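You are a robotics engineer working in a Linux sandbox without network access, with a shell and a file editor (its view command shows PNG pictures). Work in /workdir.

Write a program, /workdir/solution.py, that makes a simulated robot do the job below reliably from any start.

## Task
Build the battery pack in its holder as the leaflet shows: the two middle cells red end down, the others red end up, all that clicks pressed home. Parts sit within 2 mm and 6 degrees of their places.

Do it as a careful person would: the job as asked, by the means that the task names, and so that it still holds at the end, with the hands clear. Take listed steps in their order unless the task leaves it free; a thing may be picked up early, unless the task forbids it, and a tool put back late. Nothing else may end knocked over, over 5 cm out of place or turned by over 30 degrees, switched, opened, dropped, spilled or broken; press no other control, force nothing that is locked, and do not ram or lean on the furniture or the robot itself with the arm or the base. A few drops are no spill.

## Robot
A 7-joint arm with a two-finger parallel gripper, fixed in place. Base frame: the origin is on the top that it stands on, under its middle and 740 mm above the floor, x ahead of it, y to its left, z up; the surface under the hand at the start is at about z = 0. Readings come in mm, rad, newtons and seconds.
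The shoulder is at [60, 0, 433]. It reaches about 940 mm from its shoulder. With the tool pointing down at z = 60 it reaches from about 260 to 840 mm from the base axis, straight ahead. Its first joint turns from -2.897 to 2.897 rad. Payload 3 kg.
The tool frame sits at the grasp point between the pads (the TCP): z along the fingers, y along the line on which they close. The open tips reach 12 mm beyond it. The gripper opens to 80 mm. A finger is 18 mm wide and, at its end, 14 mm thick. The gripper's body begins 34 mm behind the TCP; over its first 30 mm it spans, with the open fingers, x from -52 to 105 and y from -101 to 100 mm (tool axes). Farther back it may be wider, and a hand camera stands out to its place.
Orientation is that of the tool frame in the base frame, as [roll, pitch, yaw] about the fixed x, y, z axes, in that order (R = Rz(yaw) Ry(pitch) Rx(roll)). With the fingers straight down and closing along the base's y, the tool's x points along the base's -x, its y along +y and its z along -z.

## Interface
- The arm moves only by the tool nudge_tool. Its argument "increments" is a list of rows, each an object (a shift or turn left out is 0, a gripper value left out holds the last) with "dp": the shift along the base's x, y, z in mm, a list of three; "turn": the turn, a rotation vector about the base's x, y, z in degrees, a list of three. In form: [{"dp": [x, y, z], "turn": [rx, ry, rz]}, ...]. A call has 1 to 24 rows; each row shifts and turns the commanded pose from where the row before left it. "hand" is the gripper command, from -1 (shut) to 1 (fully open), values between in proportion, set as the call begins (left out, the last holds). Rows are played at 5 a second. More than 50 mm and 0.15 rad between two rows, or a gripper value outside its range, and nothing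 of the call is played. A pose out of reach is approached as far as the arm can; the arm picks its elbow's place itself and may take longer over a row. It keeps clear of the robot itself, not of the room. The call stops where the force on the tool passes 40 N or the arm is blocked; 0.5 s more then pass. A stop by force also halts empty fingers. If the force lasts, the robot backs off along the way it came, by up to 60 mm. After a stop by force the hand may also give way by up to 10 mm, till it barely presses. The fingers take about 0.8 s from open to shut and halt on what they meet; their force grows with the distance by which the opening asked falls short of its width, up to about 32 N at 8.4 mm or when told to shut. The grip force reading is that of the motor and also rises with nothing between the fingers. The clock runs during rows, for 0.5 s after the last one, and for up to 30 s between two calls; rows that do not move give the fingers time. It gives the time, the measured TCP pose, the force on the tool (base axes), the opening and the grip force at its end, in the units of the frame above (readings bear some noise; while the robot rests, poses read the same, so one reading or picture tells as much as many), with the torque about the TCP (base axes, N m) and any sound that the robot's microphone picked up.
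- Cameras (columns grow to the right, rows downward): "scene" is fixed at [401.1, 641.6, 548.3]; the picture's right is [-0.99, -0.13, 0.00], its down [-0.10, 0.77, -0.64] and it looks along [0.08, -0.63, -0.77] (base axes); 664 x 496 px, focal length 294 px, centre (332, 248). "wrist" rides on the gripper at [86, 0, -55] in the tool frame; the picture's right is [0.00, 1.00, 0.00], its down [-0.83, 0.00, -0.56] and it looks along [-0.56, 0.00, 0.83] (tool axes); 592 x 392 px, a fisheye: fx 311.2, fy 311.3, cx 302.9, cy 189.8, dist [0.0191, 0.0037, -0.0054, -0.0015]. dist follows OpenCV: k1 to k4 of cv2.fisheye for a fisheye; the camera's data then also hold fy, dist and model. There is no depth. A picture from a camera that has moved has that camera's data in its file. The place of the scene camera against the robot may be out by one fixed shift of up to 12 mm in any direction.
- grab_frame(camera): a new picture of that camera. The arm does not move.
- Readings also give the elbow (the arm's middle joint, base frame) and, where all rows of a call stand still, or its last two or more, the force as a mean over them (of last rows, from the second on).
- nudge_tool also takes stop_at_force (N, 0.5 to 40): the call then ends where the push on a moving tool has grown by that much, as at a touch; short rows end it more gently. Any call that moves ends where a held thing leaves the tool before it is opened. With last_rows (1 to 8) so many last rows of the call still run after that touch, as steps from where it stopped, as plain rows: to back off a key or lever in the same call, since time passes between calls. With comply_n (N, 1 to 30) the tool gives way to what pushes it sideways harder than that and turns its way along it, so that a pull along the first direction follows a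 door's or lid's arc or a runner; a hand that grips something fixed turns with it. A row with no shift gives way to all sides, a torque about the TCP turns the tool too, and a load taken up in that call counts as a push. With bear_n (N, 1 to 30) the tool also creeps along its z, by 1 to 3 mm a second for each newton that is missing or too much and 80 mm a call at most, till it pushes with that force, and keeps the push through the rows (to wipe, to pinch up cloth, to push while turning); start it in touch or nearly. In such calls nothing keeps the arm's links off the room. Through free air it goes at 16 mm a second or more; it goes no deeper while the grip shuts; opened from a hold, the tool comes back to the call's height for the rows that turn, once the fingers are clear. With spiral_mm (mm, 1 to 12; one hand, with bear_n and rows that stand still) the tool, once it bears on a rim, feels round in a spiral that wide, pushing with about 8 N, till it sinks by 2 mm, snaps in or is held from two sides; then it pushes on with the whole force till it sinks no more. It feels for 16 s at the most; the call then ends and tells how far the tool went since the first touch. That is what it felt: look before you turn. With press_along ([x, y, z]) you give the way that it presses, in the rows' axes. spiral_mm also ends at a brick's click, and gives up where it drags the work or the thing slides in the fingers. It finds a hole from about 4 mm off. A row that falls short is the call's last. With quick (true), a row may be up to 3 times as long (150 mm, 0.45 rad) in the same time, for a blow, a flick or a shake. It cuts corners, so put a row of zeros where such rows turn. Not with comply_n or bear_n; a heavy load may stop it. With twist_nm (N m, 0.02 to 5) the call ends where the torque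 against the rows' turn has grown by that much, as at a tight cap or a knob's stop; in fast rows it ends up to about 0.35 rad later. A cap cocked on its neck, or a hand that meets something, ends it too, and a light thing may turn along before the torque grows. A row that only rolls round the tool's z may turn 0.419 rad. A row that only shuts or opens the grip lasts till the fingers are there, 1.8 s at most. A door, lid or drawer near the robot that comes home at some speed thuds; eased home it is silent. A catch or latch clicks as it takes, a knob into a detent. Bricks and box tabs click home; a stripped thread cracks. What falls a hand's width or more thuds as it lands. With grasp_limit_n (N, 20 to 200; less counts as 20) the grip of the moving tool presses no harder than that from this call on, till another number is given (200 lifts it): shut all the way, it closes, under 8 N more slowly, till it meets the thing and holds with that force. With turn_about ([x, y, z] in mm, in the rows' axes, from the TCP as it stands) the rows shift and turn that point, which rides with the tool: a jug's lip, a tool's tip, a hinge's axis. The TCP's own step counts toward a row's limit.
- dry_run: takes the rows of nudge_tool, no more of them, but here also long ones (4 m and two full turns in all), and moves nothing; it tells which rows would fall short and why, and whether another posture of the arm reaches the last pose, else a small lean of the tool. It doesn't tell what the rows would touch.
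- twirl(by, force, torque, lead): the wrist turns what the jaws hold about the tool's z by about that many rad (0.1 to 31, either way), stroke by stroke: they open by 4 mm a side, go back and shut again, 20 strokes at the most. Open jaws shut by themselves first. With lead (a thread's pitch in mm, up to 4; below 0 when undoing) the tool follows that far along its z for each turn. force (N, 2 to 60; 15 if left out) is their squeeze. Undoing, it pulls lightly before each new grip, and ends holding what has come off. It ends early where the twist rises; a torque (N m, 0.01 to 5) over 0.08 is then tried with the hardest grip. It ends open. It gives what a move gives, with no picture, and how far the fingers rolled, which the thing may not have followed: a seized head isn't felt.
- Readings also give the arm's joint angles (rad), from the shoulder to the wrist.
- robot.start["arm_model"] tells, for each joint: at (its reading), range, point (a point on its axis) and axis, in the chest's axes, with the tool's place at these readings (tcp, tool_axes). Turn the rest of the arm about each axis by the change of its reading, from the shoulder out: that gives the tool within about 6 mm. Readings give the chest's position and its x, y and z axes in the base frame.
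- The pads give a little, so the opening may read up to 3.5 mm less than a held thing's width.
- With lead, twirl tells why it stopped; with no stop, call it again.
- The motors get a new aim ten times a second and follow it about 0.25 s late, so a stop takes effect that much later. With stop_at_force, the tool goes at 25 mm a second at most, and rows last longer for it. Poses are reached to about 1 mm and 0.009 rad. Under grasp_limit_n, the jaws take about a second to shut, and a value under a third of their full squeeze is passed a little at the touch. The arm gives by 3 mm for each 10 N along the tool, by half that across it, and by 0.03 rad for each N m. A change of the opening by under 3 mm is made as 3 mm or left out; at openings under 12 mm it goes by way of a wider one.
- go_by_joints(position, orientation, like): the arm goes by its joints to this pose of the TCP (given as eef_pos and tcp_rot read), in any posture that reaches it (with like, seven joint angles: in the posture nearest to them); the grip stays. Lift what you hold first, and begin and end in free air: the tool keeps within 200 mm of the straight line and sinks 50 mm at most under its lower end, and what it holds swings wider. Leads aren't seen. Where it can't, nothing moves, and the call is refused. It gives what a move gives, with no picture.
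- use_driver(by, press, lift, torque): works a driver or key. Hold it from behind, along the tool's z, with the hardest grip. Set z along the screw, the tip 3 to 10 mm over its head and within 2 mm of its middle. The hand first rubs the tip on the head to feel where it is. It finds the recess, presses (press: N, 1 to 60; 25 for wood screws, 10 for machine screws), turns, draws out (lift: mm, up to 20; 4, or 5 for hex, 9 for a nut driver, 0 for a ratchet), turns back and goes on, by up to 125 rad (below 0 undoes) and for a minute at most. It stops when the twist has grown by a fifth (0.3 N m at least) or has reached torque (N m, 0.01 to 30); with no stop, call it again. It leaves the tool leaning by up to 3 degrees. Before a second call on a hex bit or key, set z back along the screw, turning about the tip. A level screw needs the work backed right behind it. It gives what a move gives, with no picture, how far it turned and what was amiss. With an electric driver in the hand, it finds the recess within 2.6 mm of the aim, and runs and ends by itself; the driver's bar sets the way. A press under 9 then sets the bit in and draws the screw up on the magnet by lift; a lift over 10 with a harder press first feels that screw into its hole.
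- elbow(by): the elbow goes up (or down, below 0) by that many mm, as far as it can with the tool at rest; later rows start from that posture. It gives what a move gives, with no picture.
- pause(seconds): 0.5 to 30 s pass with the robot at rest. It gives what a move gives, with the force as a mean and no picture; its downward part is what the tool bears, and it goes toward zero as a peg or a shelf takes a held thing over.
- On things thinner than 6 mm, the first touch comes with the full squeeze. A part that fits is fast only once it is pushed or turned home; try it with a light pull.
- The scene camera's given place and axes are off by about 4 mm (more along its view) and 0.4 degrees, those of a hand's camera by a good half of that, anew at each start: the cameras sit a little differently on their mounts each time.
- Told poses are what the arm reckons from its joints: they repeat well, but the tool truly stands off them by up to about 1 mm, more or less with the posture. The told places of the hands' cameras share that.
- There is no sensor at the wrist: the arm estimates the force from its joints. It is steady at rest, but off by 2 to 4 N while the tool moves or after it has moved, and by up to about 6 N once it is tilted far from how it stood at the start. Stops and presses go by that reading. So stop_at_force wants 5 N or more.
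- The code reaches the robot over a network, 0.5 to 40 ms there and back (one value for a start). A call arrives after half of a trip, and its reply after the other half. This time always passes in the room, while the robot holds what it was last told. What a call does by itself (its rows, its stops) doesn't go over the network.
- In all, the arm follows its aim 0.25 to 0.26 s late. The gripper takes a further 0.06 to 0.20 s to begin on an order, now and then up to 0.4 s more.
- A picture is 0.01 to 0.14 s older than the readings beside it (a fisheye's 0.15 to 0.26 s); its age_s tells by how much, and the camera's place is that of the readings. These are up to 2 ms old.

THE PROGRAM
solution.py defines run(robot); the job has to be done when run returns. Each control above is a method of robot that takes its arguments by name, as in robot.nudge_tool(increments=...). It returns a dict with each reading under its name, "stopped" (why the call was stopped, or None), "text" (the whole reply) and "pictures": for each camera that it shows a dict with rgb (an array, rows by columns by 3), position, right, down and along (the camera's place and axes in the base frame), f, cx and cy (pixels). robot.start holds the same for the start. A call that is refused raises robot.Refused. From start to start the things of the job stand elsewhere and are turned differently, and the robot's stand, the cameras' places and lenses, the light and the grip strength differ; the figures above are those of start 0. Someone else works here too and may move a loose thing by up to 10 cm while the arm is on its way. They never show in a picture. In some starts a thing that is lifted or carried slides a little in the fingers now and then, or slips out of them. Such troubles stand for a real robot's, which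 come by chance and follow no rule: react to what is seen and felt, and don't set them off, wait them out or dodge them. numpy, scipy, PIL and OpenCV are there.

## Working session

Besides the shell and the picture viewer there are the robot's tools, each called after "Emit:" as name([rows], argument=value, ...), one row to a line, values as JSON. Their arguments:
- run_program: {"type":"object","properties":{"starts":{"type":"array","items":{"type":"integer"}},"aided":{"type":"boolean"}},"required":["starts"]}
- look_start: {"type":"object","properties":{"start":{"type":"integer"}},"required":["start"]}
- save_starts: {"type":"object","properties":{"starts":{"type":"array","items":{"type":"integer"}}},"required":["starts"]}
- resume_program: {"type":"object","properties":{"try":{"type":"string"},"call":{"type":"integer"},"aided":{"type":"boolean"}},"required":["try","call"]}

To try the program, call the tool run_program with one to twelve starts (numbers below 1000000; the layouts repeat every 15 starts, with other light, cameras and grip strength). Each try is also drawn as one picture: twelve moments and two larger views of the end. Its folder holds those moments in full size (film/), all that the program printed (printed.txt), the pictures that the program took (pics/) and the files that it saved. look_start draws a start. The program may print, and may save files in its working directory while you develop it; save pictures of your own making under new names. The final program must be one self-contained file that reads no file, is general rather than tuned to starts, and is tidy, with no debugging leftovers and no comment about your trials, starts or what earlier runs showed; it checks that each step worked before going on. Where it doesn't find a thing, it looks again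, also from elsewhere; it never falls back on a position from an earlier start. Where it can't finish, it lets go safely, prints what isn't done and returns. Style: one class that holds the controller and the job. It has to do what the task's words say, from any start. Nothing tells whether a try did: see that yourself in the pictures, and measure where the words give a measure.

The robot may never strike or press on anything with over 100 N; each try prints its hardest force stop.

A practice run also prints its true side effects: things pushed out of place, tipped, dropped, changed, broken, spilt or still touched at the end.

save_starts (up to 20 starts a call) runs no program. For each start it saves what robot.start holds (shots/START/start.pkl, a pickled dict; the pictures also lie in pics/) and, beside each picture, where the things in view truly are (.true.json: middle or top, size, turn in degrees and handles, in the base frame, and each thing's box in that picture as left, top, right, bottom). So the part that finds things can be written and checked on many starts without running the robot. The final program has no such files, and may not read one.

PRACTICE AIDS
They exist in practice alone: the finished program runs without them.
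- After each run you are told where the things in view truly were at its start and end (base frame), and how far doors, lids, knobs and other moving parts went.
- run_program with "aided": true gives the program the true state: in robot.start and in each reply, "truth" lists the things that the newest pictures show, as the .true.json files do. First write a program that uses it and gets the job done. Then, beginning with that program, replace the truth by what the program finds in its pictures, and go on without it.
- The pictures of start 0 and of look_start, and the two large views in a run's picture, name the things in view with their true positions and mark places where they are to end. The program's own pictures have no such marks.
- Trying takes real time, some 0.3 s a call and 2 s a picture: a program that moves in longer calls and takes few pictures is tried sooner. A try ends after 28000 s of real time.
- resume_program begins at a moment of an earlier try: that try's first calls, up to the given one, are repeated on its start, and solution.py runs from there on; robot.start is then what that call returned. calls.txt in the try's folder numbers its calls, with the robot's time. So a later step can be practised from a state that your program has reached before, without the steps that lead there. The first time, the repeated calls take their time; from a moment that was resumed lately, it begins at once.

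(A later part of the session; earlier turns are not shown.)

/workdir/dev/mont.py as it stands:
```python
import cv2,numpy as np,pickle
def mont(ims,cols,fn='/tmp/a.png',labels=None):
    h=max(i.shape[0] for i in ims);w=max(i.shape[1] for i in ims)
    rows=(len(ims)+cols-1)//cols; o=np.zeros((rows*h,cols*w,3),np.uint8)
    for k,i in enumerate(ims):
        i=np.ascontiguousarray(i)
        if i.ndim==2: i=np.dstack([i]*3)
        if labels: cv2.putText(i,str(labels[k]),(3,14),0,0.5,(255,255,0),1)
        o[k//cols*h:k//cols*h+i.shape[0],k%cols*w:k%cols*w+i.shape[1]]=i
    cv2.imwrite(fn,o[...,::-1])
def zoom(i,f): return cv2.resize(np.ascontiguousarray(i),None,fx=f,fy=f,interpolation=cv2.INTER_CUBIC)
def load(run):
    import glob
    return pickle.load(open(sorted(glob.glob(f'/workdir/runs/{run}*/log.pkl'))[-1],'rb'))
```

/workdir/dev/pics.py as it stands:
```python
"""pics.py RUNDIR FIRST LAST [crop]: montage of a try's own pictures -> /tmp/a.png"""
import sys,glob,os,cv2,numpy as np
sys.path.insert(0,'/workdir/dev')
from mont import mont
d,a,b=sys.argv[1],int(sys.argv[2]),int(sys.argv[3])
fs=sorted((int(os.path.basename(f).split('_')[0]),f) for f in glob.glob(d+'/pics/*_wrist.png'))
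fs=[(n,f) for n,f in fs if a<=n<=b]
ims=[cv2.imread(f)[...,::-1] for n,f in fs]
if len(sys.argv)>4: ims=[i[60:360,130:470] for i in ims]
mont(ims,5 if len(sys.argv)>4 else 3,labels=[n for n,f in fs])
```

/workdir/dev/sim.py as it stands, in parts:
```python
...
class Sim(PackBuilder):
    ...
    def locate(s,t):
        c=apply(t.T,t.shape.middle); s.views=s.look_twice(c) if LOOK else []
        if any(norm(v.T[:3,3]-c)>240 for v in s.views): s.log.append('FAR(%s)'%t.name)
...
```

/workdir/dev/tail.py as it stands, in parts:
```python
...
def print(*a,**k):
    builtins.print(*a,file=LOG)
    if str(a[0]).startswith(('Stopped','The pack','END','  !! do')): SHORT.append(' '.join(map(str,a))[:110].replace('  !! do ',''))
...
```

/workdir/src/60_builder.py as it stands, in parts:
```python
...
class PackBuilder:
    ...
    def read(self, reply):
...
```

View /tmp/a.png

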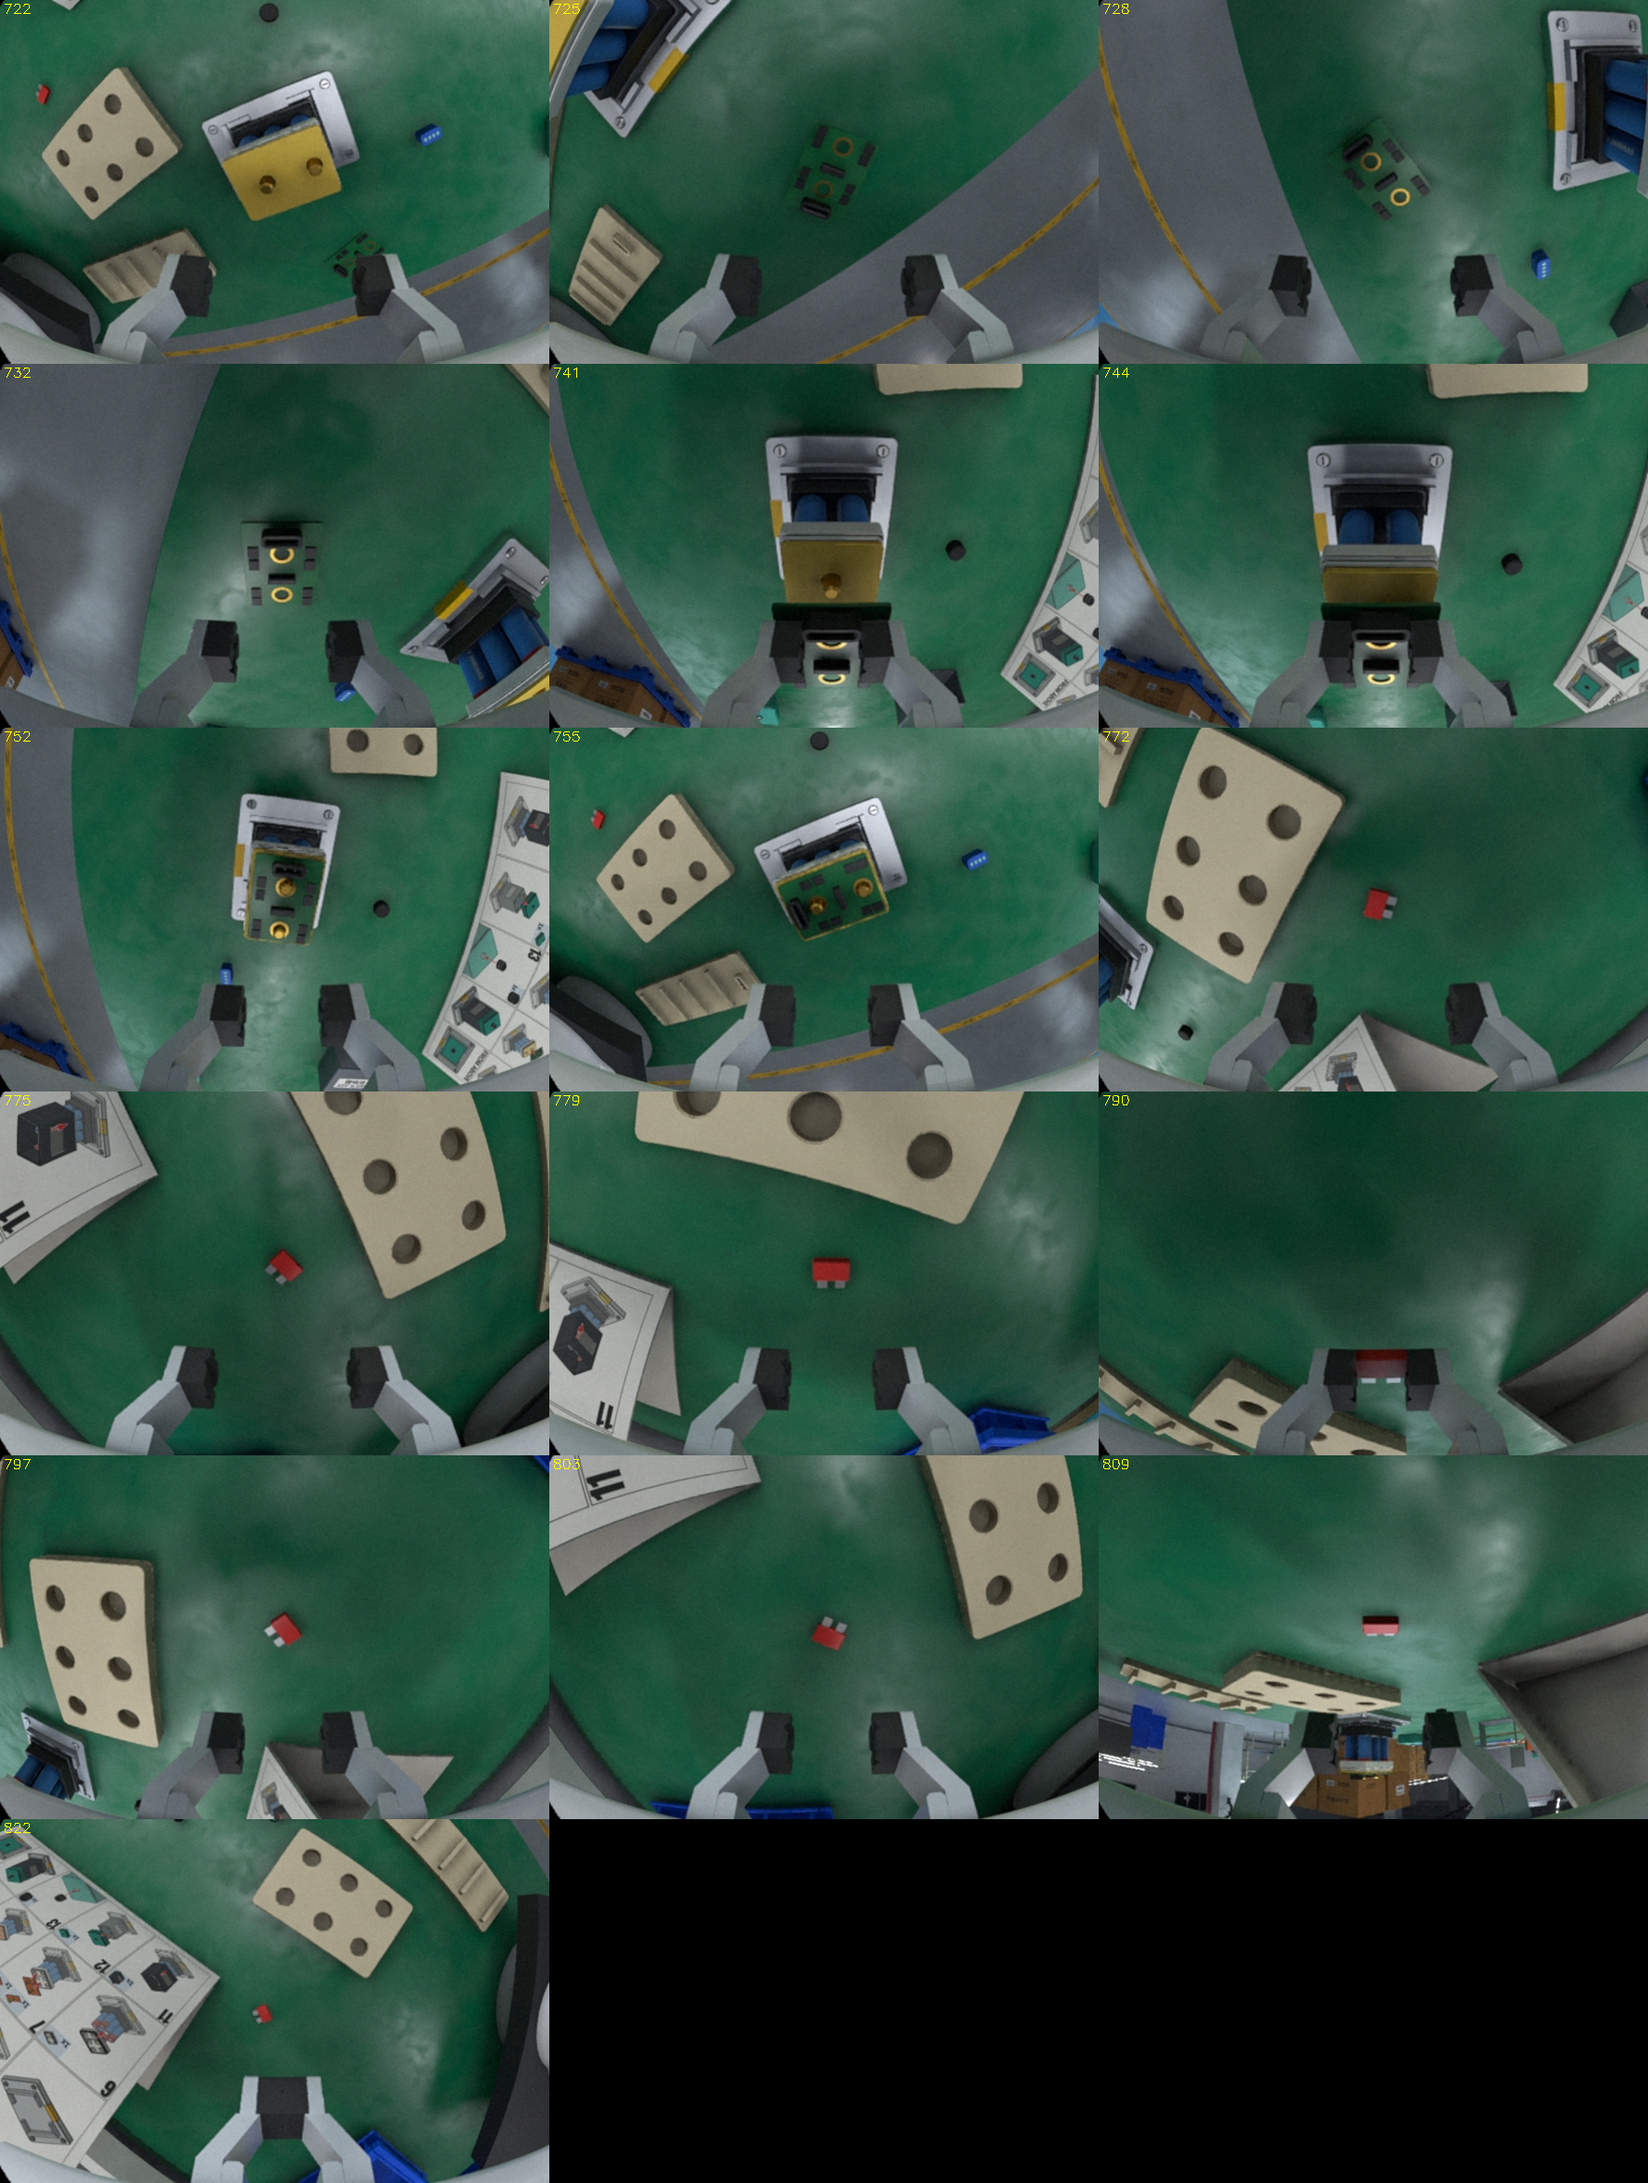

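```bash
cd /workdir && ls runs/042_start163/pics | grep png | tr '\n' ' ' | sed 's/_wrist.png//g'; echo; sed -n '140,215p' runs/042_start163/calls.txt | awk '{printf "%s %s %s; ", $1,$2,$4}'; timeout 60 python dev/pics.py runs/042_start163 165 225
```

```text
000_scene.png 000 006 009 013 017 022 027 032 037 042 047 052 057 061 064 068 072 078 082 087 092 097 110 119 122 126 129 134 145 153 157 164 170 175 186 191 194 198 202 207 211 216 222 227 230 233 236 239 245 248 252 257 261 265 270 274 282 286 289 292 295 298 304 307 311 315 320 325 329 333 340 344 347 350 353 358 362 365 369 374 379 384 388 393 
140 223.8 go_by_joints; 141 225.3 go_by_joints; 142 226.7 go_by_joints; 143 227.5 go_by_joints; 144 228.5 pause; 145 228.5 grab_frame; 146 234.0 nudge_tool; 147 235.1 go_by_joints; 148 236.1 pause; 149 236.1 grab_frame; 150 237.4 nudge_tool; 151 238.9 nudge_tool; 152 240.2 nudge_tool; 153 242.2 nudge_tool; 154 244.1 nudge_tool; 155 245.2 nudge_tool; 156 246.9 nudge_tool; 157 248.2 go_by_joints; 158 249.2 pause; 159 249.2 grab_frame; 160 250.4 go_by_joints; 161 252.6 go_by_joints; 162 253.4 go_by_joints; 163 254.4 pause; 164 254.4 grab_frame; 165 257.3 go_by_joints; 166 258.3 pause; 167 258.3 grab_frame; 168 261.7 go_by_joints; 169 262.7 pause; 170 262.7 grab_frame; 171 270.2 go_by_joints; 172 271.4 go_by_joints; 173 272.4 pause; 174 272.4 grab_frame; 175 274.6 go_by_joints; 176 276.5 go_by_joints; 177 277.5 pause; 178 277.5 grab_frame; 179 285.1 nudge_tool; 180 286.5 go_by_joints; 181 287.5 pause; 182 287.5 grab_frame; 183 289.7 go_by_joints; 184 291.6 go_by_joints; 185 292.6 pause; 186 292.6 grab_frame; 187 297.7 nudge_tool; 188 299.7 go_by_joints; 189 301.6 go_by_joints; 190 303.3 go_by_joints; 191 304.3 pause; 192 304.3 grab_frame; 193 307.4 go_by_joints; 194 310.2 go_by_joints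; 195 311.3 pause; 196 311.3 grab_frame; 197 312.5 go_by_joints; 198 313.5 pause; 199 313.5 grab_frame; 200 315.3 go_by_joints; 201 316.3 pause; 202 316.3 grab_frame; 203 318.0 go_by_joints; 204 319.0 pause; 205 319.0 grab_frame; 206 321.2 go_by_joints; 207 322.2 pause; 208 322.2 grab_frame; 209 323.9 go_by_joints; 210 325.4 go_by_joints; 211 326.9 go_by_joints; 212 327.9 pause; 213 327.9 grab_frame; 214 329.2 go_by_joints; 215 330.2 pause; 
```

View /tmp/a.png

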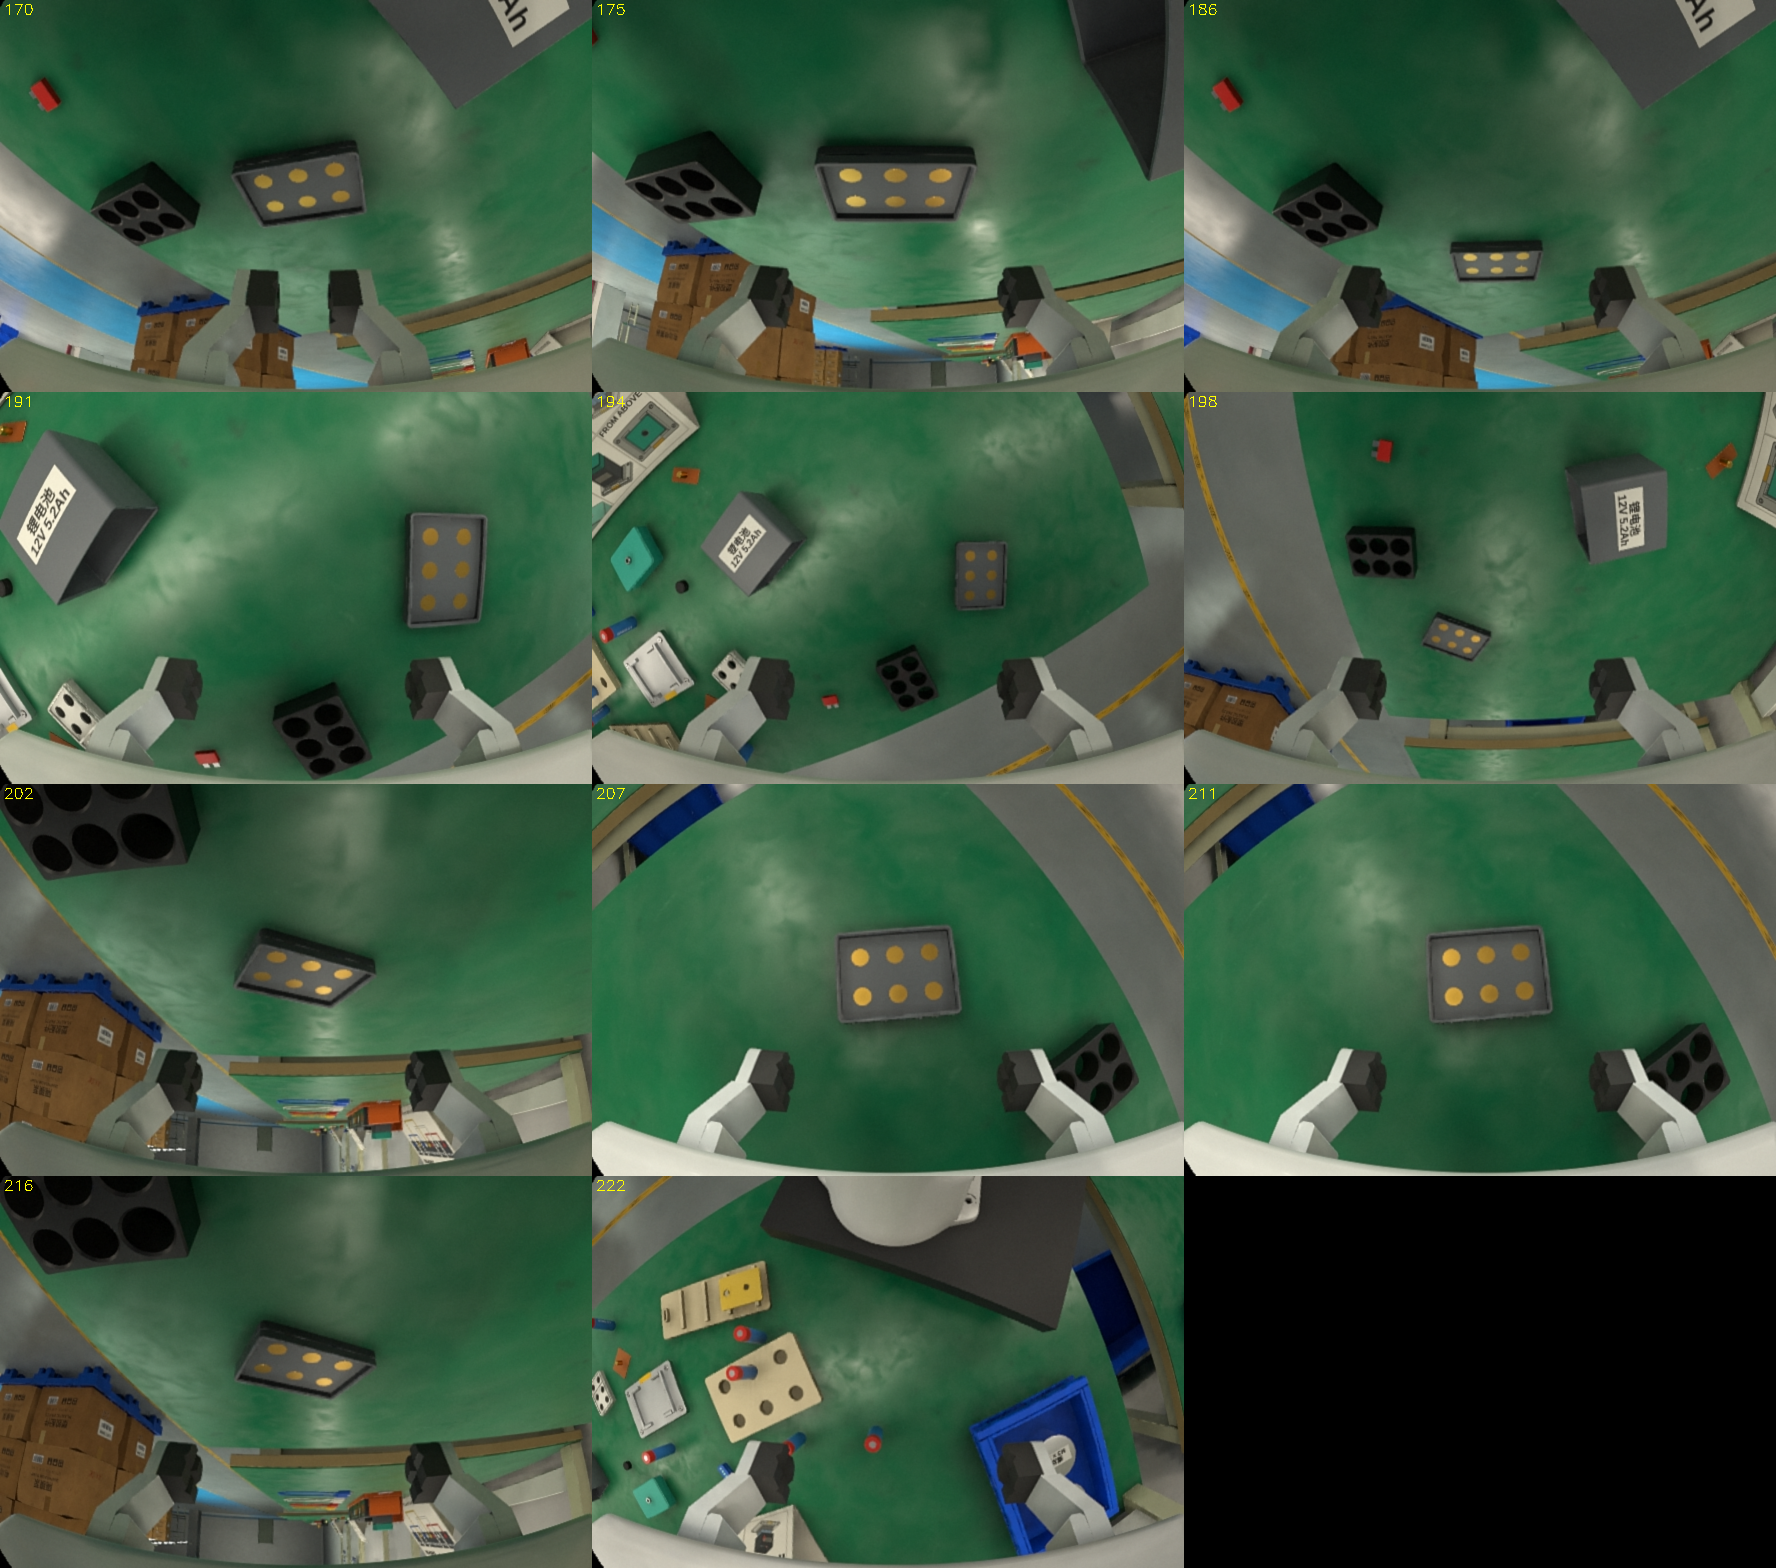

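```bash
cd /workdir && cp solution.py /tmp/final_042.py && cat > solution.py <<'E'
import numpy as np
def run(robot):
    s=robot.start
    print({k:s[k] for k in s if k in('time_s','eef_pos','tcp_rot','ft_force','gripper_width','gripper_force','stopped','heard')})
    r=robot.grab_frame(camera='wrist')
    for u in r.get('truth',[]):
        if u['name'] in('pack foot','red fuse'): print(u['name'],u['centre'],u['yaw'],u['tilt'])
E
```

```text
(no output)
```

Emit:
resume_program(try="042_start163", call=152, aided=true)

```text
start 163: the program ran to its end; ended at 240 s after 1 calls; force stops 0; side effects: none; picture: runs/043_start163/film.png
truly, at the start (base frame, mm): pack foot middle [651.0, -582.0, 6.0], turned -151.0 degrees; lower cell spacer middle [546.0, -628.0, 10.0], turned -138.0 degrees; lithium cell middle [270.0, -122.0, 33.0], turned 81.0 degrees; lithium cell middle [335.0, 72.0, 33.0], turned 30.0 degrees; lithium cell middle [318.0, -114.0, 37.0], turned -79.0 degrees; lithium cell middle [381.0, -23.0, 33.0], turned -35.0 degrees; lithium cell middle [349.0, -439.0, 33.0], turned -127.0 degrees; lithium cell middle [491.0, -228.0, 33.0], turned -3.0 degrees; upper cell spacer middle [474.0, -424.0, 7.0], turned -122.0 degrees; wide bus plate middle [401.0, -386.0, 8.0], turned -95.0 degrees; narrow bus plate middle [711.0, -301.0, 8.0], turned 4.0 degrees; insulating plate middle [216.0, -172.0, 18.0], turned -58.0 degrees; protection board middle [517.0, -298.0, 10.0], turned 67.0 degrees; red fuse middle [333.0, -284.0, 6.0], turned 5.0 degrees; charge indicator middle [475.0, -117.0, 7.0], turned 147.0 degrees; pack sleeve middle [659.0, -429.0, 28.0], turned 152.0 degrees
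truly, at the end (base frame, mm): pack foot middle [685.0, -671.0, 6.0], turned -162.0 degrees; lower cell spacer middle [546.0, -628.0, 10.0], turned -138.0 degrees; lithium cell middle [270.0, -122.0, 33.0], turned 81.0 degrees; lithium cell middle [335.0, 72.0, 33.0], turned 30.0 degrees; lithium cell middle [318.0, -114.0, 37.0], turned -79.0 degrees; lithium cell middle [381.0, -23.0, 33.0], turned -35.0 degrees; lithium cell middle [349.0, -439.0, 33.0], turned -127.0 degrees; lithium cell middle [491.0, -228.0, 33.0], turned -3.0 degrees; upper cell spacer middle [474.0, -424.0, 7.0], turned -122.0 degrees; wide bus plate middle [401.0, -386.0, 8.0], turned -95.0 degrees; insulating plate middle [216.0, -173.0, 18.0], turned -59.0 degrees; protection board middle [449.0, -53.0, 5.0], turned 88.0 degrees; red fuse middle [482.0, -547.0, 3.0], turned -151.0 degrees; charge indicator middle [475.0, -117.0, 7.0], turned 147.0 degrees; pack sleeve middle [659.0, -429.0, 28.0], turned 152.0 degrees; pack lid middle [593.0, -244.0, 16.0], turned -41.0 degrees
{'stopped': None, 'time_s': 240.2, 'eef_pos': [649.1, -578.0, 17.1], 'tcp_rot': [-3.14, 0.394, 2.075], 'ft_force': [0.1, 0.0, 2.4], 'gripper_width': 80.1, 'gripper_force': 0.0}
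pack foot [685.0, -671.0, 6.0] -162.0 0
red fuse [482.0, -547.0, 3.0] -151.0 90
```

Emit:
resume_program(try="042_start163", call=153, aided=true)

```text
start 163: the program ran to its end; ended at 242 s after 1 calls; force stops 0; side effects: none; picture: runs/044_start163/film.png
truly, at the start (base frame, mm): pack foot middle [651.0, -582.0, 6.0], turned -151.0 degrees; lower cell spacer middle [546.0, -628.0, 10.0], turned -138.0 degrees; lithium cell middle [270.0, -122.0, 33.0], turned 81.0 degrees; lithium cell middle [335.0, 72.0, 33.0], turned 30.0 degrees; lithium cell middle [318.0, -114.0, 37.0], turned -79.0 degrees; lithium cell middle [381.0, -23.0, 33.0], turned -35.0 degrees; lithium cell middle [349.0, -439.0, 33.0], turned -127.0 degrees; lithium cell middle [491.0, -228.0, 33.0], turned -3.0 degrees; upper cell spacer middle [474.0, -424.0, 7.0], turned -122.0 degrees; wide bus plate middle [401.0, -386.0, 8.0], turned -95.0 degrees; narrow bus plate middle [711.0, -301.0, 8.0], turned 4.0 degrees; insulating plate middle [216.0, -172.0, 18.0], turned -58.0 degrees; protection board middle [517.0, -298.0, 10.0], turned 67.0 degrees; red fuse middle [333.0, -284.0, 6.0], turned 5.0 degrees; charge indicator middle [475.0, -117.0, 7.0], turned 147.0 degrees; pack sleeve middle [659.0, -429.0, 28.0], turned 152.0 degrees
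truly, at the end (base frame, mm): pack foot middle [685.0, -671.0, 6.0], turned -162.0 degrees; lower cell spacer middle [546.0, -628.0, 10.0], turned -138.0 degrees; lithium cell middle [270.0, -122.0, 33.0], turned 81.0 degrees; lithium cell middle [335.0, 72.0, 33.0], turned 30.0 degrees; lithium cell middle [318.0, -114.0, 37.0], turned -79.0 degrees; lithium cell middle [381.0, -23.0, 33.0], turned -35.0 degrees; lithium cell middle [349.0, -439.0, 33.0], turned -127.0 degrees; lithium cell middle [491.0, -228.0, 33.0], turned -3.0 degrees; upper cell spacer middle [474.0, -424.0, 7.0], turned -122.0 degrees; wide bus plate middle [401.0, -386.0, 8.0], turned -95.0 degrees; insulating plate middle [216.0, -173.0, 18.0], turned -59.0 degrees; protection board middle [449.0, -53.0, 5.0], turned 88.0 degrees; red fuse middle [482.0, -547.0, 3.0], turned -151.0 degrees; charge indicator middle [475.0, -117.0, 7.0], turned 147.0 degrees; pack sleeve middle [659.0, -429.0, 28.0], turned 152.0 degrees; pack lid middle [593.0, -244.0, 16.0], turned -41.0 degrees
{'stopped': None, 'time_s': 242.2, 'eef_pos': [648.7, -578.2, 17.0], 'tcp_rot': [-3.138, 0.393, 2.077], 'ft_force': [0.5, -0.2, -0.4], 'gripper_width': 0.0, 'gripper_force': 25.4}
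pack foot [685.0, -671.0, 6.0] -162.0 0
red fuse [482.0, -547.0, 3.0] -151.0 90
```

Emit:
resume_program(try="042_start160", call=788, aided=true)

```text
start 160: the program ran to its end; ended at 1119 s after 1 calls; force stops 1, the hardest at 40 N; side effects: none; picture: runs/045_start160/film.png
truly, at the start (base frame, mm): pack foot middle [334.0, -330.0, 6.0], turned -136.0 degrees; lower cell spacer middle [579.0, -423.0, 10.0], turned -23.0 degrees; lithium cell middle [296.0, -105.0, 37.0], turned -4.0 degrees; lithium cell middle [372.0, 55.0, 33.0], turned 130.0 degrees; lithium cell middle [336.0, -132.0, 37.0], turned -68.0 degrees; lithium cell middle [365.0, -89.0, 37.0], turned -58.0 degrees; lithium cell middle [225.0, -309.0, 33.0], turned -139.0 degrees; lithium cell middle [558.0, -267.0, 33.0], turned 128.0 degrees; upper cell spacer middle [451.0, -512.0, 7.0], turned 45.0 degrees; wide bus plate middle [466.0, -175.0, 8.0], turned 28.0 degrees; narrow bus plate middle [599.0, -334.0, 8.0], turned 48.0 degrees; insulating plate middle [154.0, -138.0, 18.0], turned -43.0 degrees; protection board middle [330.0, -414.0, 5.0], turned -19.0 degrees; red fuse middle [383.0, -10.0, 3.0], turned 73.0 degrees; charge indicator middle [491.0, -408.0, 7.0], turned -128.0 degrees; pack sleeve middle [721.0, -378.0, 28.0], turned -141.0 degrees
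truly, at the end (base frame, mm): pack foot middle [427.0, -279.0, 15.0], turned 135.0 degrees; lower cell spacer middle [427.0, -279.0, 26.0], turned -45.0 degrees; lithium cell middle [452.0, -285.0, 48.0], turned -109.0 degrees; lithium cell middle [403.0, -272.0, 48.0], turned 116.0 degrees; lithium cell middle [435.0, -303.0, 48.0], turned -78.0 degrees; lithium cell middle [419.0, -288.0, 48.0], turned -16.0 degrees; upper cell spacer middle [427.0, -279.0, 79.0], turned -45.0 degrees; insulating plate middle [427.0, -278.0, 87.0], turned -45.0 degrees; protection board middle [427.0, -278.0, 94.0], turned -45.0 degrees; red fuse middle [507.0, 46.0, 3.0], turned -145.0 degrees; charge indicator middle [491.0, -408.0, 7.0], turned -128.0 degrees; pack sleeve middle [721.0, -378.0, 28.0], turned -141.0 degrees; pack lid middle [594.0, -604.0, 16.0], turned -47.0 degrees; dust cap middle [527.0, -226.0, 6.0], turned -113.0 degrees; cell board middle [350.0, -111.0, 8.0], turned -34.0 degrees; leaflet middle [705.0, -81.0, 133.0], turned -37.0 degrees
{'stopped': "stopped in row 5: the force on the tool changed by as much as was asked; the commanded pose now lies on the row's line, as far along as the tool got", 'time_s': 1118.9, 'eef_pos': [432.0, 14.1, 13.3], 'tcp_rot': [-3.141, 0.131, -2.719], 'ft_force': [-0.9, 0.4, 0.6], 'gripper_width': 31.1, 'gripper_force': 0.1}
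pack foot [427.0, -279.0, 15.0] 135.0 0
red fuse [507.0, 46.0, 3.0] -145.0 90
```

```bash
cd /workdir; for d in runs/03[69]_* runs/041_*; do echo -n "$(basename $d): "; grep -h '!! do\|!! lay' $d/log.txt | sed 's/  !! do //; s/the //g' | cut -c1-45 | tr '\n' ';'; echo; done; cat dev/off.py | head -40; cat dev/sim.py | head -60
```

```text
036_start102: cell slipped out of fingers;cell slipped out of fingers;
036_start103: cell slipped out of fingers;cell slipped out of fingers;cell slipped out of fingers;sleeve slipped out of fingers;sleeve slipped out of fingers;
036_start104: foot slipped out of fingers;fingers missed lower spacer;cell slipped out of fingers;sleeve slipped out of fingers;
036_start91: foot slipped out of fingers;cell slipped out of fingers;
036_start92: lower spacer is no longer where it was;
036_start93: cell slipped out of fingers;narrow bus plate slipped out of fingers;fuse slipped out of fingers;
036_start94: lower spacer is no longer where it was;
036_start95: fingers missed foot;cell slipped out of fingers;sleeve slipped out of fingers;sleeve slipped out of fingers;
036_start96: foot is no longer where it was;fingers missed indicator;
036_start97: fingers missed upper spacer;fuse slipped out of fingers;
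036_start98: 
036_start99: foot slipped out of fingers;foot slipped out of fingers;cell slipped out of fingers;fuse slipped out of fingers;
039_start132: 
039_start133: cell slipped out of fingers;fingers missed upper spacer;
039_start134: cell slipped out of fingers;fuse slipped out of fingers;fuse has moved in fingers;fuse has moved in fingers;fuse has moved in fingers;fuse has moved in fingers;fuse is no longer where it was;fuse has moved in fingers;fuse has moved in fingers;fuse has moved in fingers;fuse has moved in fingers;fuse has moved in fingers;fuse has moved in fingers;
039_start135: 
039_start136: 
039_start137: fingers missed foot;
039_start138: 
039_start139: 
039_start140: 
039_start141: fingers missed indicator;sleeve could not be made out;sleeve could not be made out;
039_start142: cell slipped out of fingers;fingers missed narrow bus plate;sleeve slipped out of fingers;sleeve slipped out of fingers;
039_start143: fingers missed fuse;
041_start144: foot slipped out of fingers;cell slipped out of fingers;cell slipped out of fingers;sleeve slipped out of fingers;sleeve slipped out of fingers;
041_start145: 
041_start146: sleeve slipped out of fingers;
041_start147: cell slipped out of fingers;cell is no longer where it was;
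041_start148: cell slipped out of fingers;cell slipped out of fingers;cell would not go in;cell slipped out of fingers;
041_start149: 
041_start150: cell slipped out of fingers;cell slipped out of fingers;board slipped out of fingers;
041_start151: 
041_start152: upper spacer slipped out of fingers;sleeve slipped out of fingers;
041_start153: 
041_start154: 
041_start155: 
exec(open('/workdir/dev/lib.py').read())
SURV={0:'020',1:'020',2:'020',5:'020',6:'020',13:'020',3:'021',4:'021',7:'021',8:'021',9:'021',10:'022',11:'022',14:'022'}
ALL=['%s_start%d'%(r,s) for s,r in SURV.items()]+['023_start%d'%s for s in (27,17,19,29)]
def restore(b,S):
    for t,d in zip(b.things,S['things']): vars(t).update(d)
    b.gains=S.get('gains',np.ones(3)); b.mount,b.bench=S['mount'],S['bench']; b.aim=S.get('aim',b.aim); b.held=b.things[S['held'][0]] if S['held'] else None
def builder(L,key=None):
    b=PackBuilder(SimpleNamespace(start=L['start']))
    if key is None:
        ks=[k for k in L['states'] if k[1] in('locate','end')]; key=min(ks)
    restore(b,pickle.loads(L['states'][key]))
    for n,name,k,r in L['calls']:
        if n<=key[0] and name!='grab_frame': b.read(r)
    return b
def layout(s): return builder(load('%s_start%d/'%(SURV[s],s)+'../%s_start%d'%(SURV[s],s)))
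def layout(s): return builder(load('%s_start%d'%(SURV[s],s) if s!=12 else '023_start27'))
def ptext(t,r):
    if not r: return 'NONE'
    P=t.T@r.G; return 'w%.0f g%.0f %s tilt %.0f cam %+.0f'%(r.width,r.gap,r.G[:3,3].round(0),np.degrees(np.arccos(np.clip(-P[2,2],-1,1))),np.degrees(np.arcsin(P[2,0])))
"""sim.py N.. : planning-only run of the whole job; N<15 surveyed layouts, else random ones"""
exec(open('/workdir/dev/off.py').read())
class Sim(PackBuilder):
    log=[]; n=0
    def note(s,*a): pass
    def call(s,control,**k):
        s.n+=1; q=s.q; T=s.cmd; op=s.opening
        if control=='go_by_joints':
            path=np.linspace(q,k['like'],20); q=np.array(k['like']); T=forward(s.arm,q[None])[0][0]; P=forward(s.arm,path)[0]
            r=s.room(P,10.).min()
            if r<4 and s.held is None or not s.arm_clear(path,-10).all(): s.log.append('TIGHT(%.0f,%d)'%(r,s.arm_clear(path).all()))
        elif control=='nudge_tool':
            for row in k['increments']:
                T=nudged(T,np.r_[row['dp'],np.radians(row.get('turn',[0,0,0]))],T[:3,3])
            (q,),ok=inverse(s.arm,T[None],q)
            if not ok[0]: s.log.append('SHORT%s%s'%(T[:3,3].round(),q.round(2) if VERB else ''))
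            if 'hand' in k: op=max((k['hand']+1)*40,s.want); s.want=0
        s.cmd=T; s.read({'joint angles':q,'gripper_width':op,'tcp_rot':Rotation.from_matrix(T[:3,:3]).as_euler('xyz'),'eef_pos':T[:3,3],'stopped':None,'ft_force':[0,0,0],'gripper_force':5})
    def look(s): return SimpleNamespace(T=s.tcp@pose(np.c_[Y,np.cross(SIGHT,Y),SIGHT],CAMERA))
    def locate(s,t):
        c=apply(t.T,t.shape.middle); s.views=s.look_twice(c) if LOOK else []
        if any(norm(v.T[:3,3]-c)>240 for v in s.views): s.log.append('FAR(%s)'%t.name)
    def inspect(s,t): pass
    def survey(s,*a): pass
    def check_hold(s,v): return 0
    def line_up(s,task,seat): return seat@inv(s.held.in_hand)
    def sink(s,task,goal): s.slide(shifted(goal,Z*task.early)); return True
    def press(s,*a): PackBuilder.press(s,*a); return 0
    def grip(s,o,**k):
        if s.plan and o<s.plan.width-2.5: s.want=s.plan.width; s.plan=None
        return PackBuilder.grip(s,o,**k)
    def pick(s,t,p):
        s.plan=p; PackBuilder.pick(s,t,p); s.lifts+=1
        if VERB: print('  pick',t.name,t.origin[:3,3].round(),ptext(SimpleNamespace(T=t.origin),p),'->',p.place[:3,3].round(),p.place[2,:3].round())
    def put_down(s,place):
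        t=s.held; PackBuilder.put_down(s,place); t.T=shifted(place,-Z*bottom(t.shape,place)) if place is not t.origin else place; s.log.append(t.name.replace(' ','_')[:3]+'%+.0f'%(apply(inv(s.holder.T),apply(place,t.shape.middle))[1]/10))
    def persist(s,action,*a):
        try: return action(*a)
        except RuntimeError as e: s.log.append('!!'+str(e)); s.fail=True; s.failed=pickle.dumps(dict(things=[{k:v for k,v in vars(t).items() if k!='shape'} for t in s.things],mount=s.mount,bench=s.bench,held=[]))
        s.held=None; s.slide(shifted(s.aim,Z*100))
        if a:
            t=s.choose(a[0]); t.T,t.loose=s.holder.T@a[0].seat,False
fit=lambda shape,T,*a,**k:T
quality=lambda *a:1; backdrop=lambda *a:None
LOOK='look' in sys.argv; VERB='v' in sys.argv
def scatter(b,rng):
    H=b.holder.T; placed=[t for t in b.things if t.name in('plinth','holder','leaflet','bin')]
    def put(t,R,z=0,on=None):
        for _ in range(3000):
            p=apply(H,[rng.uniform(-410,410),rng.uniform(-190,200),0])*[1,1,0] if on is None else on.T[:3,3]*[1,1,0]+rng.uniform(-1,1,3)*(on.shape.high-on.shape.low)*[.4,.4,0]
            Q=turn(Z,rng.uniform(0,360) if t.name not in('rack','tray') else rng.uniform(-25,25)+180*rng.integers(2))
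            Q=(H[:3,:3]@Q if t.name in('rack','tray') else Q)@R; T=pose(Q,p-Q@t.shape.middle); T=shifted(T,-Z*bottom(t.shape,T)); pts=apply(T,t.shape.skin)
            if not 190<norm(p)<(900 if t.name not in('rack','tray') else 830) or (pts[:,0]<160).any() and (abs(pts[:,1]-42)<180).any(): continue
            if on is not None:
                for z in range(0,90):
                    if overlap(t.shape,shifted(T,Z*z),[(on.shape,on.T)])<.3: break
                T=shifted(T,Z*z); pts=pts+Z*z
            if all(u is on or cKDTree(apply(u.T,u.shape.skin)[:,:2]).query(pts[:,:2])[0].min()>(14 if u.name!='plinth' else 2) and distance(u.shape,apply(inv(u.T),pts)).min()>1 for u in placed):
                t.T=T; placed.append(t); return
        raise SystemExit('no place '+t.name)
```

```bash
cd /workdir && cat > /tmp/moves.py <<'E'
import glob,re,numpy as np
for f in sorted(glob.glob('/workdir/runs/0[234]*/log.txt')):
    L=open(f).read().split('\n')
    for i,l in enumerate(L):
        m=re.match(r'  !! (?:do|pick) the (?:fingers missed the (.*)|(.*) is no longer where it was)',l)
        if m and l.startswith('  !! pick'):
            n=m.group(1) or m.group(2)
            def c(rng):
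                for j in rng:
                    mm=re.match(r'  locate@\d+ '+n+r' c=\[(.*?)\]',L[j])
                    if mm: return np.array(mm.group(1).split(),float)
            a,b=c(range(i,0,-1)),c(range(i,len(L)))
            if a is None or b is None: continue
            d=b-a; r=a[:2]-[60,0]; u=r/np.linalg.norm(r)
            if np.linalg.norm(d[:2])>15: print(f.split('/')[-2],n,'missed' if m.group(1) else 'gone',a.round(),d.round(),'len %.0f r %.0f radial %+.0f'%(np.linalg.norm(d[:2]),np.linalg.norm(r),d[:2]@u))
E
python /tmp/moves.py; ls -d runs/0[234]*/log.txt | wc -l; sed -n 60,120p dev/sim.py; cat dev/lib.py | head -30
```

```text
023_start19 upper spacer missed [164. 329.   6.] [-74.  17.  -1.] len 76 r 345 radial -6
025_start30 insulating plate missed [423. 359.   2.] [ 46. -66.   0.] len 81 r 510 radial -14
025_start33 upper spacer gone [175. 333.   7.] [  4. -66.   0.] len 66 r 353 radial -61
025_start36 fuse missed [485.  55. 104.] [  3.  17. -10.] len 17 r 428 radial +5
025_start39 foot missed [442.  72.   6.] [-54.  33.   0.] len 63 r 389 radial -47
028_start46 upper spacer missed [877. 121.   6.] [ 46. -54.   0.] len 71 r 826 radial +38
028_start48 narrow bus plate gone [318. 208.   8.] [-54.  17.   0.] len 57 r 331 radial -31
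028_start49 cell missed [648. 181.   9.] [  41. -145.   24.] len 151 r 615 radial -3
028_start55 narrow bus plate gone [ 600. -334.    8.] [  5. -72.   0.] len 72 r 635 radial +43
029_start63 foot missed [430. 286.   5.] [-22. -90.   0.] len 93 r 467 radial -73
029_start64 narrow bus plate gone [290.  39.   8.] [-43.  29.   0.] len 52 r 233 radial -37
029_start67 upper spacer gone [ 137. -205.    7.] [-63. -28.  -0.] len 68 r 219 radial +4
029_start69 foot missed [440.  73.   6.] [-48.  40.   0.] len 62 r 387 radial -39
029_start72 foot gone [339. -22.   6.] [62. 11.  0.] len 63 r 280 radial +61
029_start74 fuse missed [584. 294.   3.] [51. 65.  0.] len 83 r 601 radial +76
033_start81 wide bus plate gone [560. 169.   8.] [20. 50.  0.] len 54 r 527 radial +35
033_start83 upper spacer missed [ 400. -432.    7.] [-48. -46.  -0.] len 66 r 550 radial +7
033_start84 lower spacer gone [372. -34.  10.] [42. 44.  0.] len 61 r 314 radial +38
033_start86 wide bus plate gone [ 342. -186.    8.] [-23.  76.   0.] len 79 r 338 radial -61
034_start75 cap missed [287. 264.   6.] [-53. -23.   0.] len 58 r 348 radial -52
035_start75 indicator gone [704.  35.   8.] [-53.   7.   0.] len 54 r 645 radial -53
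035_start80 cap gone [403. 102.   7.] [ 46. -35.  -2.] len 58 r 358 radial +34
036_start104 lower spacer missed [374. 181.  10.] [-82.  24.   0.] len 85 r 362 radial -59
036_start92 lower spacer gone [212. -45.  10.] [ 51. -43.   0.] len 67 r 159 radial +61
036_start94 lower spacer gone [567. 360.  10.] [-87. -13.   0.] len 88 r 622 radial -79
036_start95 foot missed [ 680. -172.    5.] [-38.  -5.   0.] len 38 r 643 radial -35
036_start96 foot gone [651. -42.   6.] [ 37. -78.  -0.] len 86 r 593 radial +43
036_start97 board gone [580.  38.  17.] [ 51.   6. -11.] len 52 r 521 radial +52
039_start133 upper spacer missed [ 474. -425.    7.] [-73. -54.  -0.] len 90 r 593 radial -12
039_start137 foot missed [476.  -2.   5.] [-10.  77.   0.] len 78 r 416 radial -11
039_start142 narrow bus plate missed [442.  44.   8.] [19. 52.  0.] len 55 r 384 radial +25
039_start143 fuse missed [ 291. -325.    3.] [-66.  33.   0.] len 74 r 399 radial -66
041_start147 cell gone [373. -10.  10.] [41. 91.  0.] len 100 r 313 radial +38
114
        raise SystemExit('no place '+t.name)
    rack,tray=b.named('rack')[0],b.named('tray')[0]; put(rack,np.eye(3)); put(tray,np.eye(3))
    b.named('insulating plate')[0].T=tray.T@pose(p=(-59.5,0,16)); holes=rng.permutation(6)
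    for i,t in enumerate(b.named('cell')):
        if rng.random()<.25: t.T=rack.T@pose(p=((holes[i]%3-1)*48,26*(-1)**(holes[i]//3),4))
        else: put(t,np.eye(3))
    for name in ('sleeve','lid','foot','upper spacer','lower spacer','wide bus plate','narrow bus plate','indicator','cap','board','fuse'):
        on=None
        if name=='fuse' and rng.random()<.4: on=b.named(rng.choice(['holder','holder','foot','tray','rack']))[0]
        put(b.named(name)[0],RESTS[name][0],on=on)
def make(n):
    s=n if n<15 else [0,1,2,5,13,6][n%6]
    a=layout(s); b=Sim(a.robot); b.robot.Refused=KeyError; b.things,b.holder,b.leaflet,b.bench=a.things,a.holder,a.leaflet,a.bench
    b.read(a.reply); b.aim=b.cmd=b.tcp; b.log=[]; b.want=0; b.plan=None; b.lifts=0; b.fail=False
    if n>=15: scatter(b,np.random.default_rng(n))
    for t in b.loose():
        f=level(t.shape,t.T)
        if angle(f,t.T)<3.5: t.T=shifted(f,Z*(b.bench-bottom(t.shape,f))) if bottom(t.shape,f)<3.2 else f
    for t in b.things:
        if t.T is None: t.T=shifted(b.named('fuse')[0].T@pose(p=b.named('fuse')[0].shape.middle),0*Z); t.T=pose(p=t.T[:3,3]*[1,1,0])
    return b
if __name__=='__main__' and sys.argv[0].endswith('sim.py'):
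  for n in [int(a) for a in sys.argv[1:] if a.isdigit()]:

    t0=time.time(); b=make(n); b.persist(b.uncover)
    for task in STEPS: b.persist(b.do,task)
    if b.fail: open('/tmp/fail%d.pkl'%n,'wb').write(b.failed)
    print(n,'lifts',b.lifts,'%.0fs'%(time.time()-t0),' '.join(b.log),flush=True)
import sys,time,glob,pickle; sys.path.insert(0,'/workdir/dev')
from mont import *
for f in sorted(glob.glob('/workdir/src/[0-8]*.py')): exec(compile(open(f).read(),f,'exec'))
np.set_printoptions(precision=2,suppress=True,linewidth=200)
NM={'pack foot':'foot','lower cell spacer':'lower spacer','lithium cell':'cell','upper cell spacer':'upper spacer','wide bus plate':'wide bus plate','narrow bus plate':'narrow bus plate','insulating plate':'insulating plate','protection board':'board','red fuse':'fuse','charge indicator':'indicator','pack sleeve':'sleeve','pack lid':'lid'}
HOLD={0:(551,197,180),1:(502,57,0),3:(548,197,180),6:(402,55,0),8:(433,-280,-45),13:(424,-280,-45),5:(525,-253,135)}
def flat(x,y,yaw,z=0): return pose(turn(Z,yaw),[x,y,z])
def mkview(l,mount=np.eye(4),gains=np.ones(3)): return make_view(l['pic'],mount,gains,(hand_shape(round(l['w']),round(l['w'])),pose(l['R'],l['p'])))
def draw(view,shape,T,z=200,r=None,others=[],label=None,pad=6):
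    e=model_edges(shape,T,view,others); c=project(view,apply(T,shape.middle)); r=r or int(shape.radius*311/norm(apply(T,shape.middle)-view.T[:3,3]))+pad
    k=z/(2*r)
    im=cv2.warpAffine(view.rgb.astype('uint8'),np.array([[k,0,-k*(c[0]-r)],[0,k,-k*(c[1]-r)]]),(int(z),int(z)),flags=cv2.INTER_CUBIC); im=(255*(im/255.)**.7).astype('uint8')
    for p,pl in zip(e.pixel,e.plain): cv2.circle(im,tuple(((p-c+r)*k*16).astype(int)),6,(255,255,0) if pl else (255,0,255),-1,cv2.LINE_AA,4)
    if label: cv2.putText(im,label,(2,12),0,.42,(255,255,255),1,cv2.LINE_AA)
    return im
def overlay(view,things):
    im=(255*(view.rgb/255.)**.7).astype('uint8')
    for sh,T in things:
        e=model_edges(sh,T,view,[])
        for p in e.pixel[~e.plain]: cv2.circle(im,tuple((p*16).astype(int)),4,(255,0,255),-1,cv2.LINE_AA,4)
    return im
def load(run):
    import os
    f=(glob.glob(f'/workdir/runs/{run}/log.pkl') or glob.glob(f'/workdir/runs/{run}*/log.pkl'))[0]; L=pickle.load(open(f,'rb'))
    files=sorted(glob.glob(os.path.dirname(f)+'/pics/*_wrist.png'),key=lambda p:int(os.path.basename(p).split('_')[0]))
    if isinstance(L,dict):
        for l,p in zip(L['pics'][::-1],files[::-1]): l['file']=p
    return L
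def getview(l,mount=None,gains=None):
    l=dict(l); l['pic']=dict(l['pic']); l['pic']['rgb']=cv2.imread(l['file'])[...,::-1] if l['pic']['rgb'] is None else cv2.imdecode(l['pic']['rgb'],1)
```

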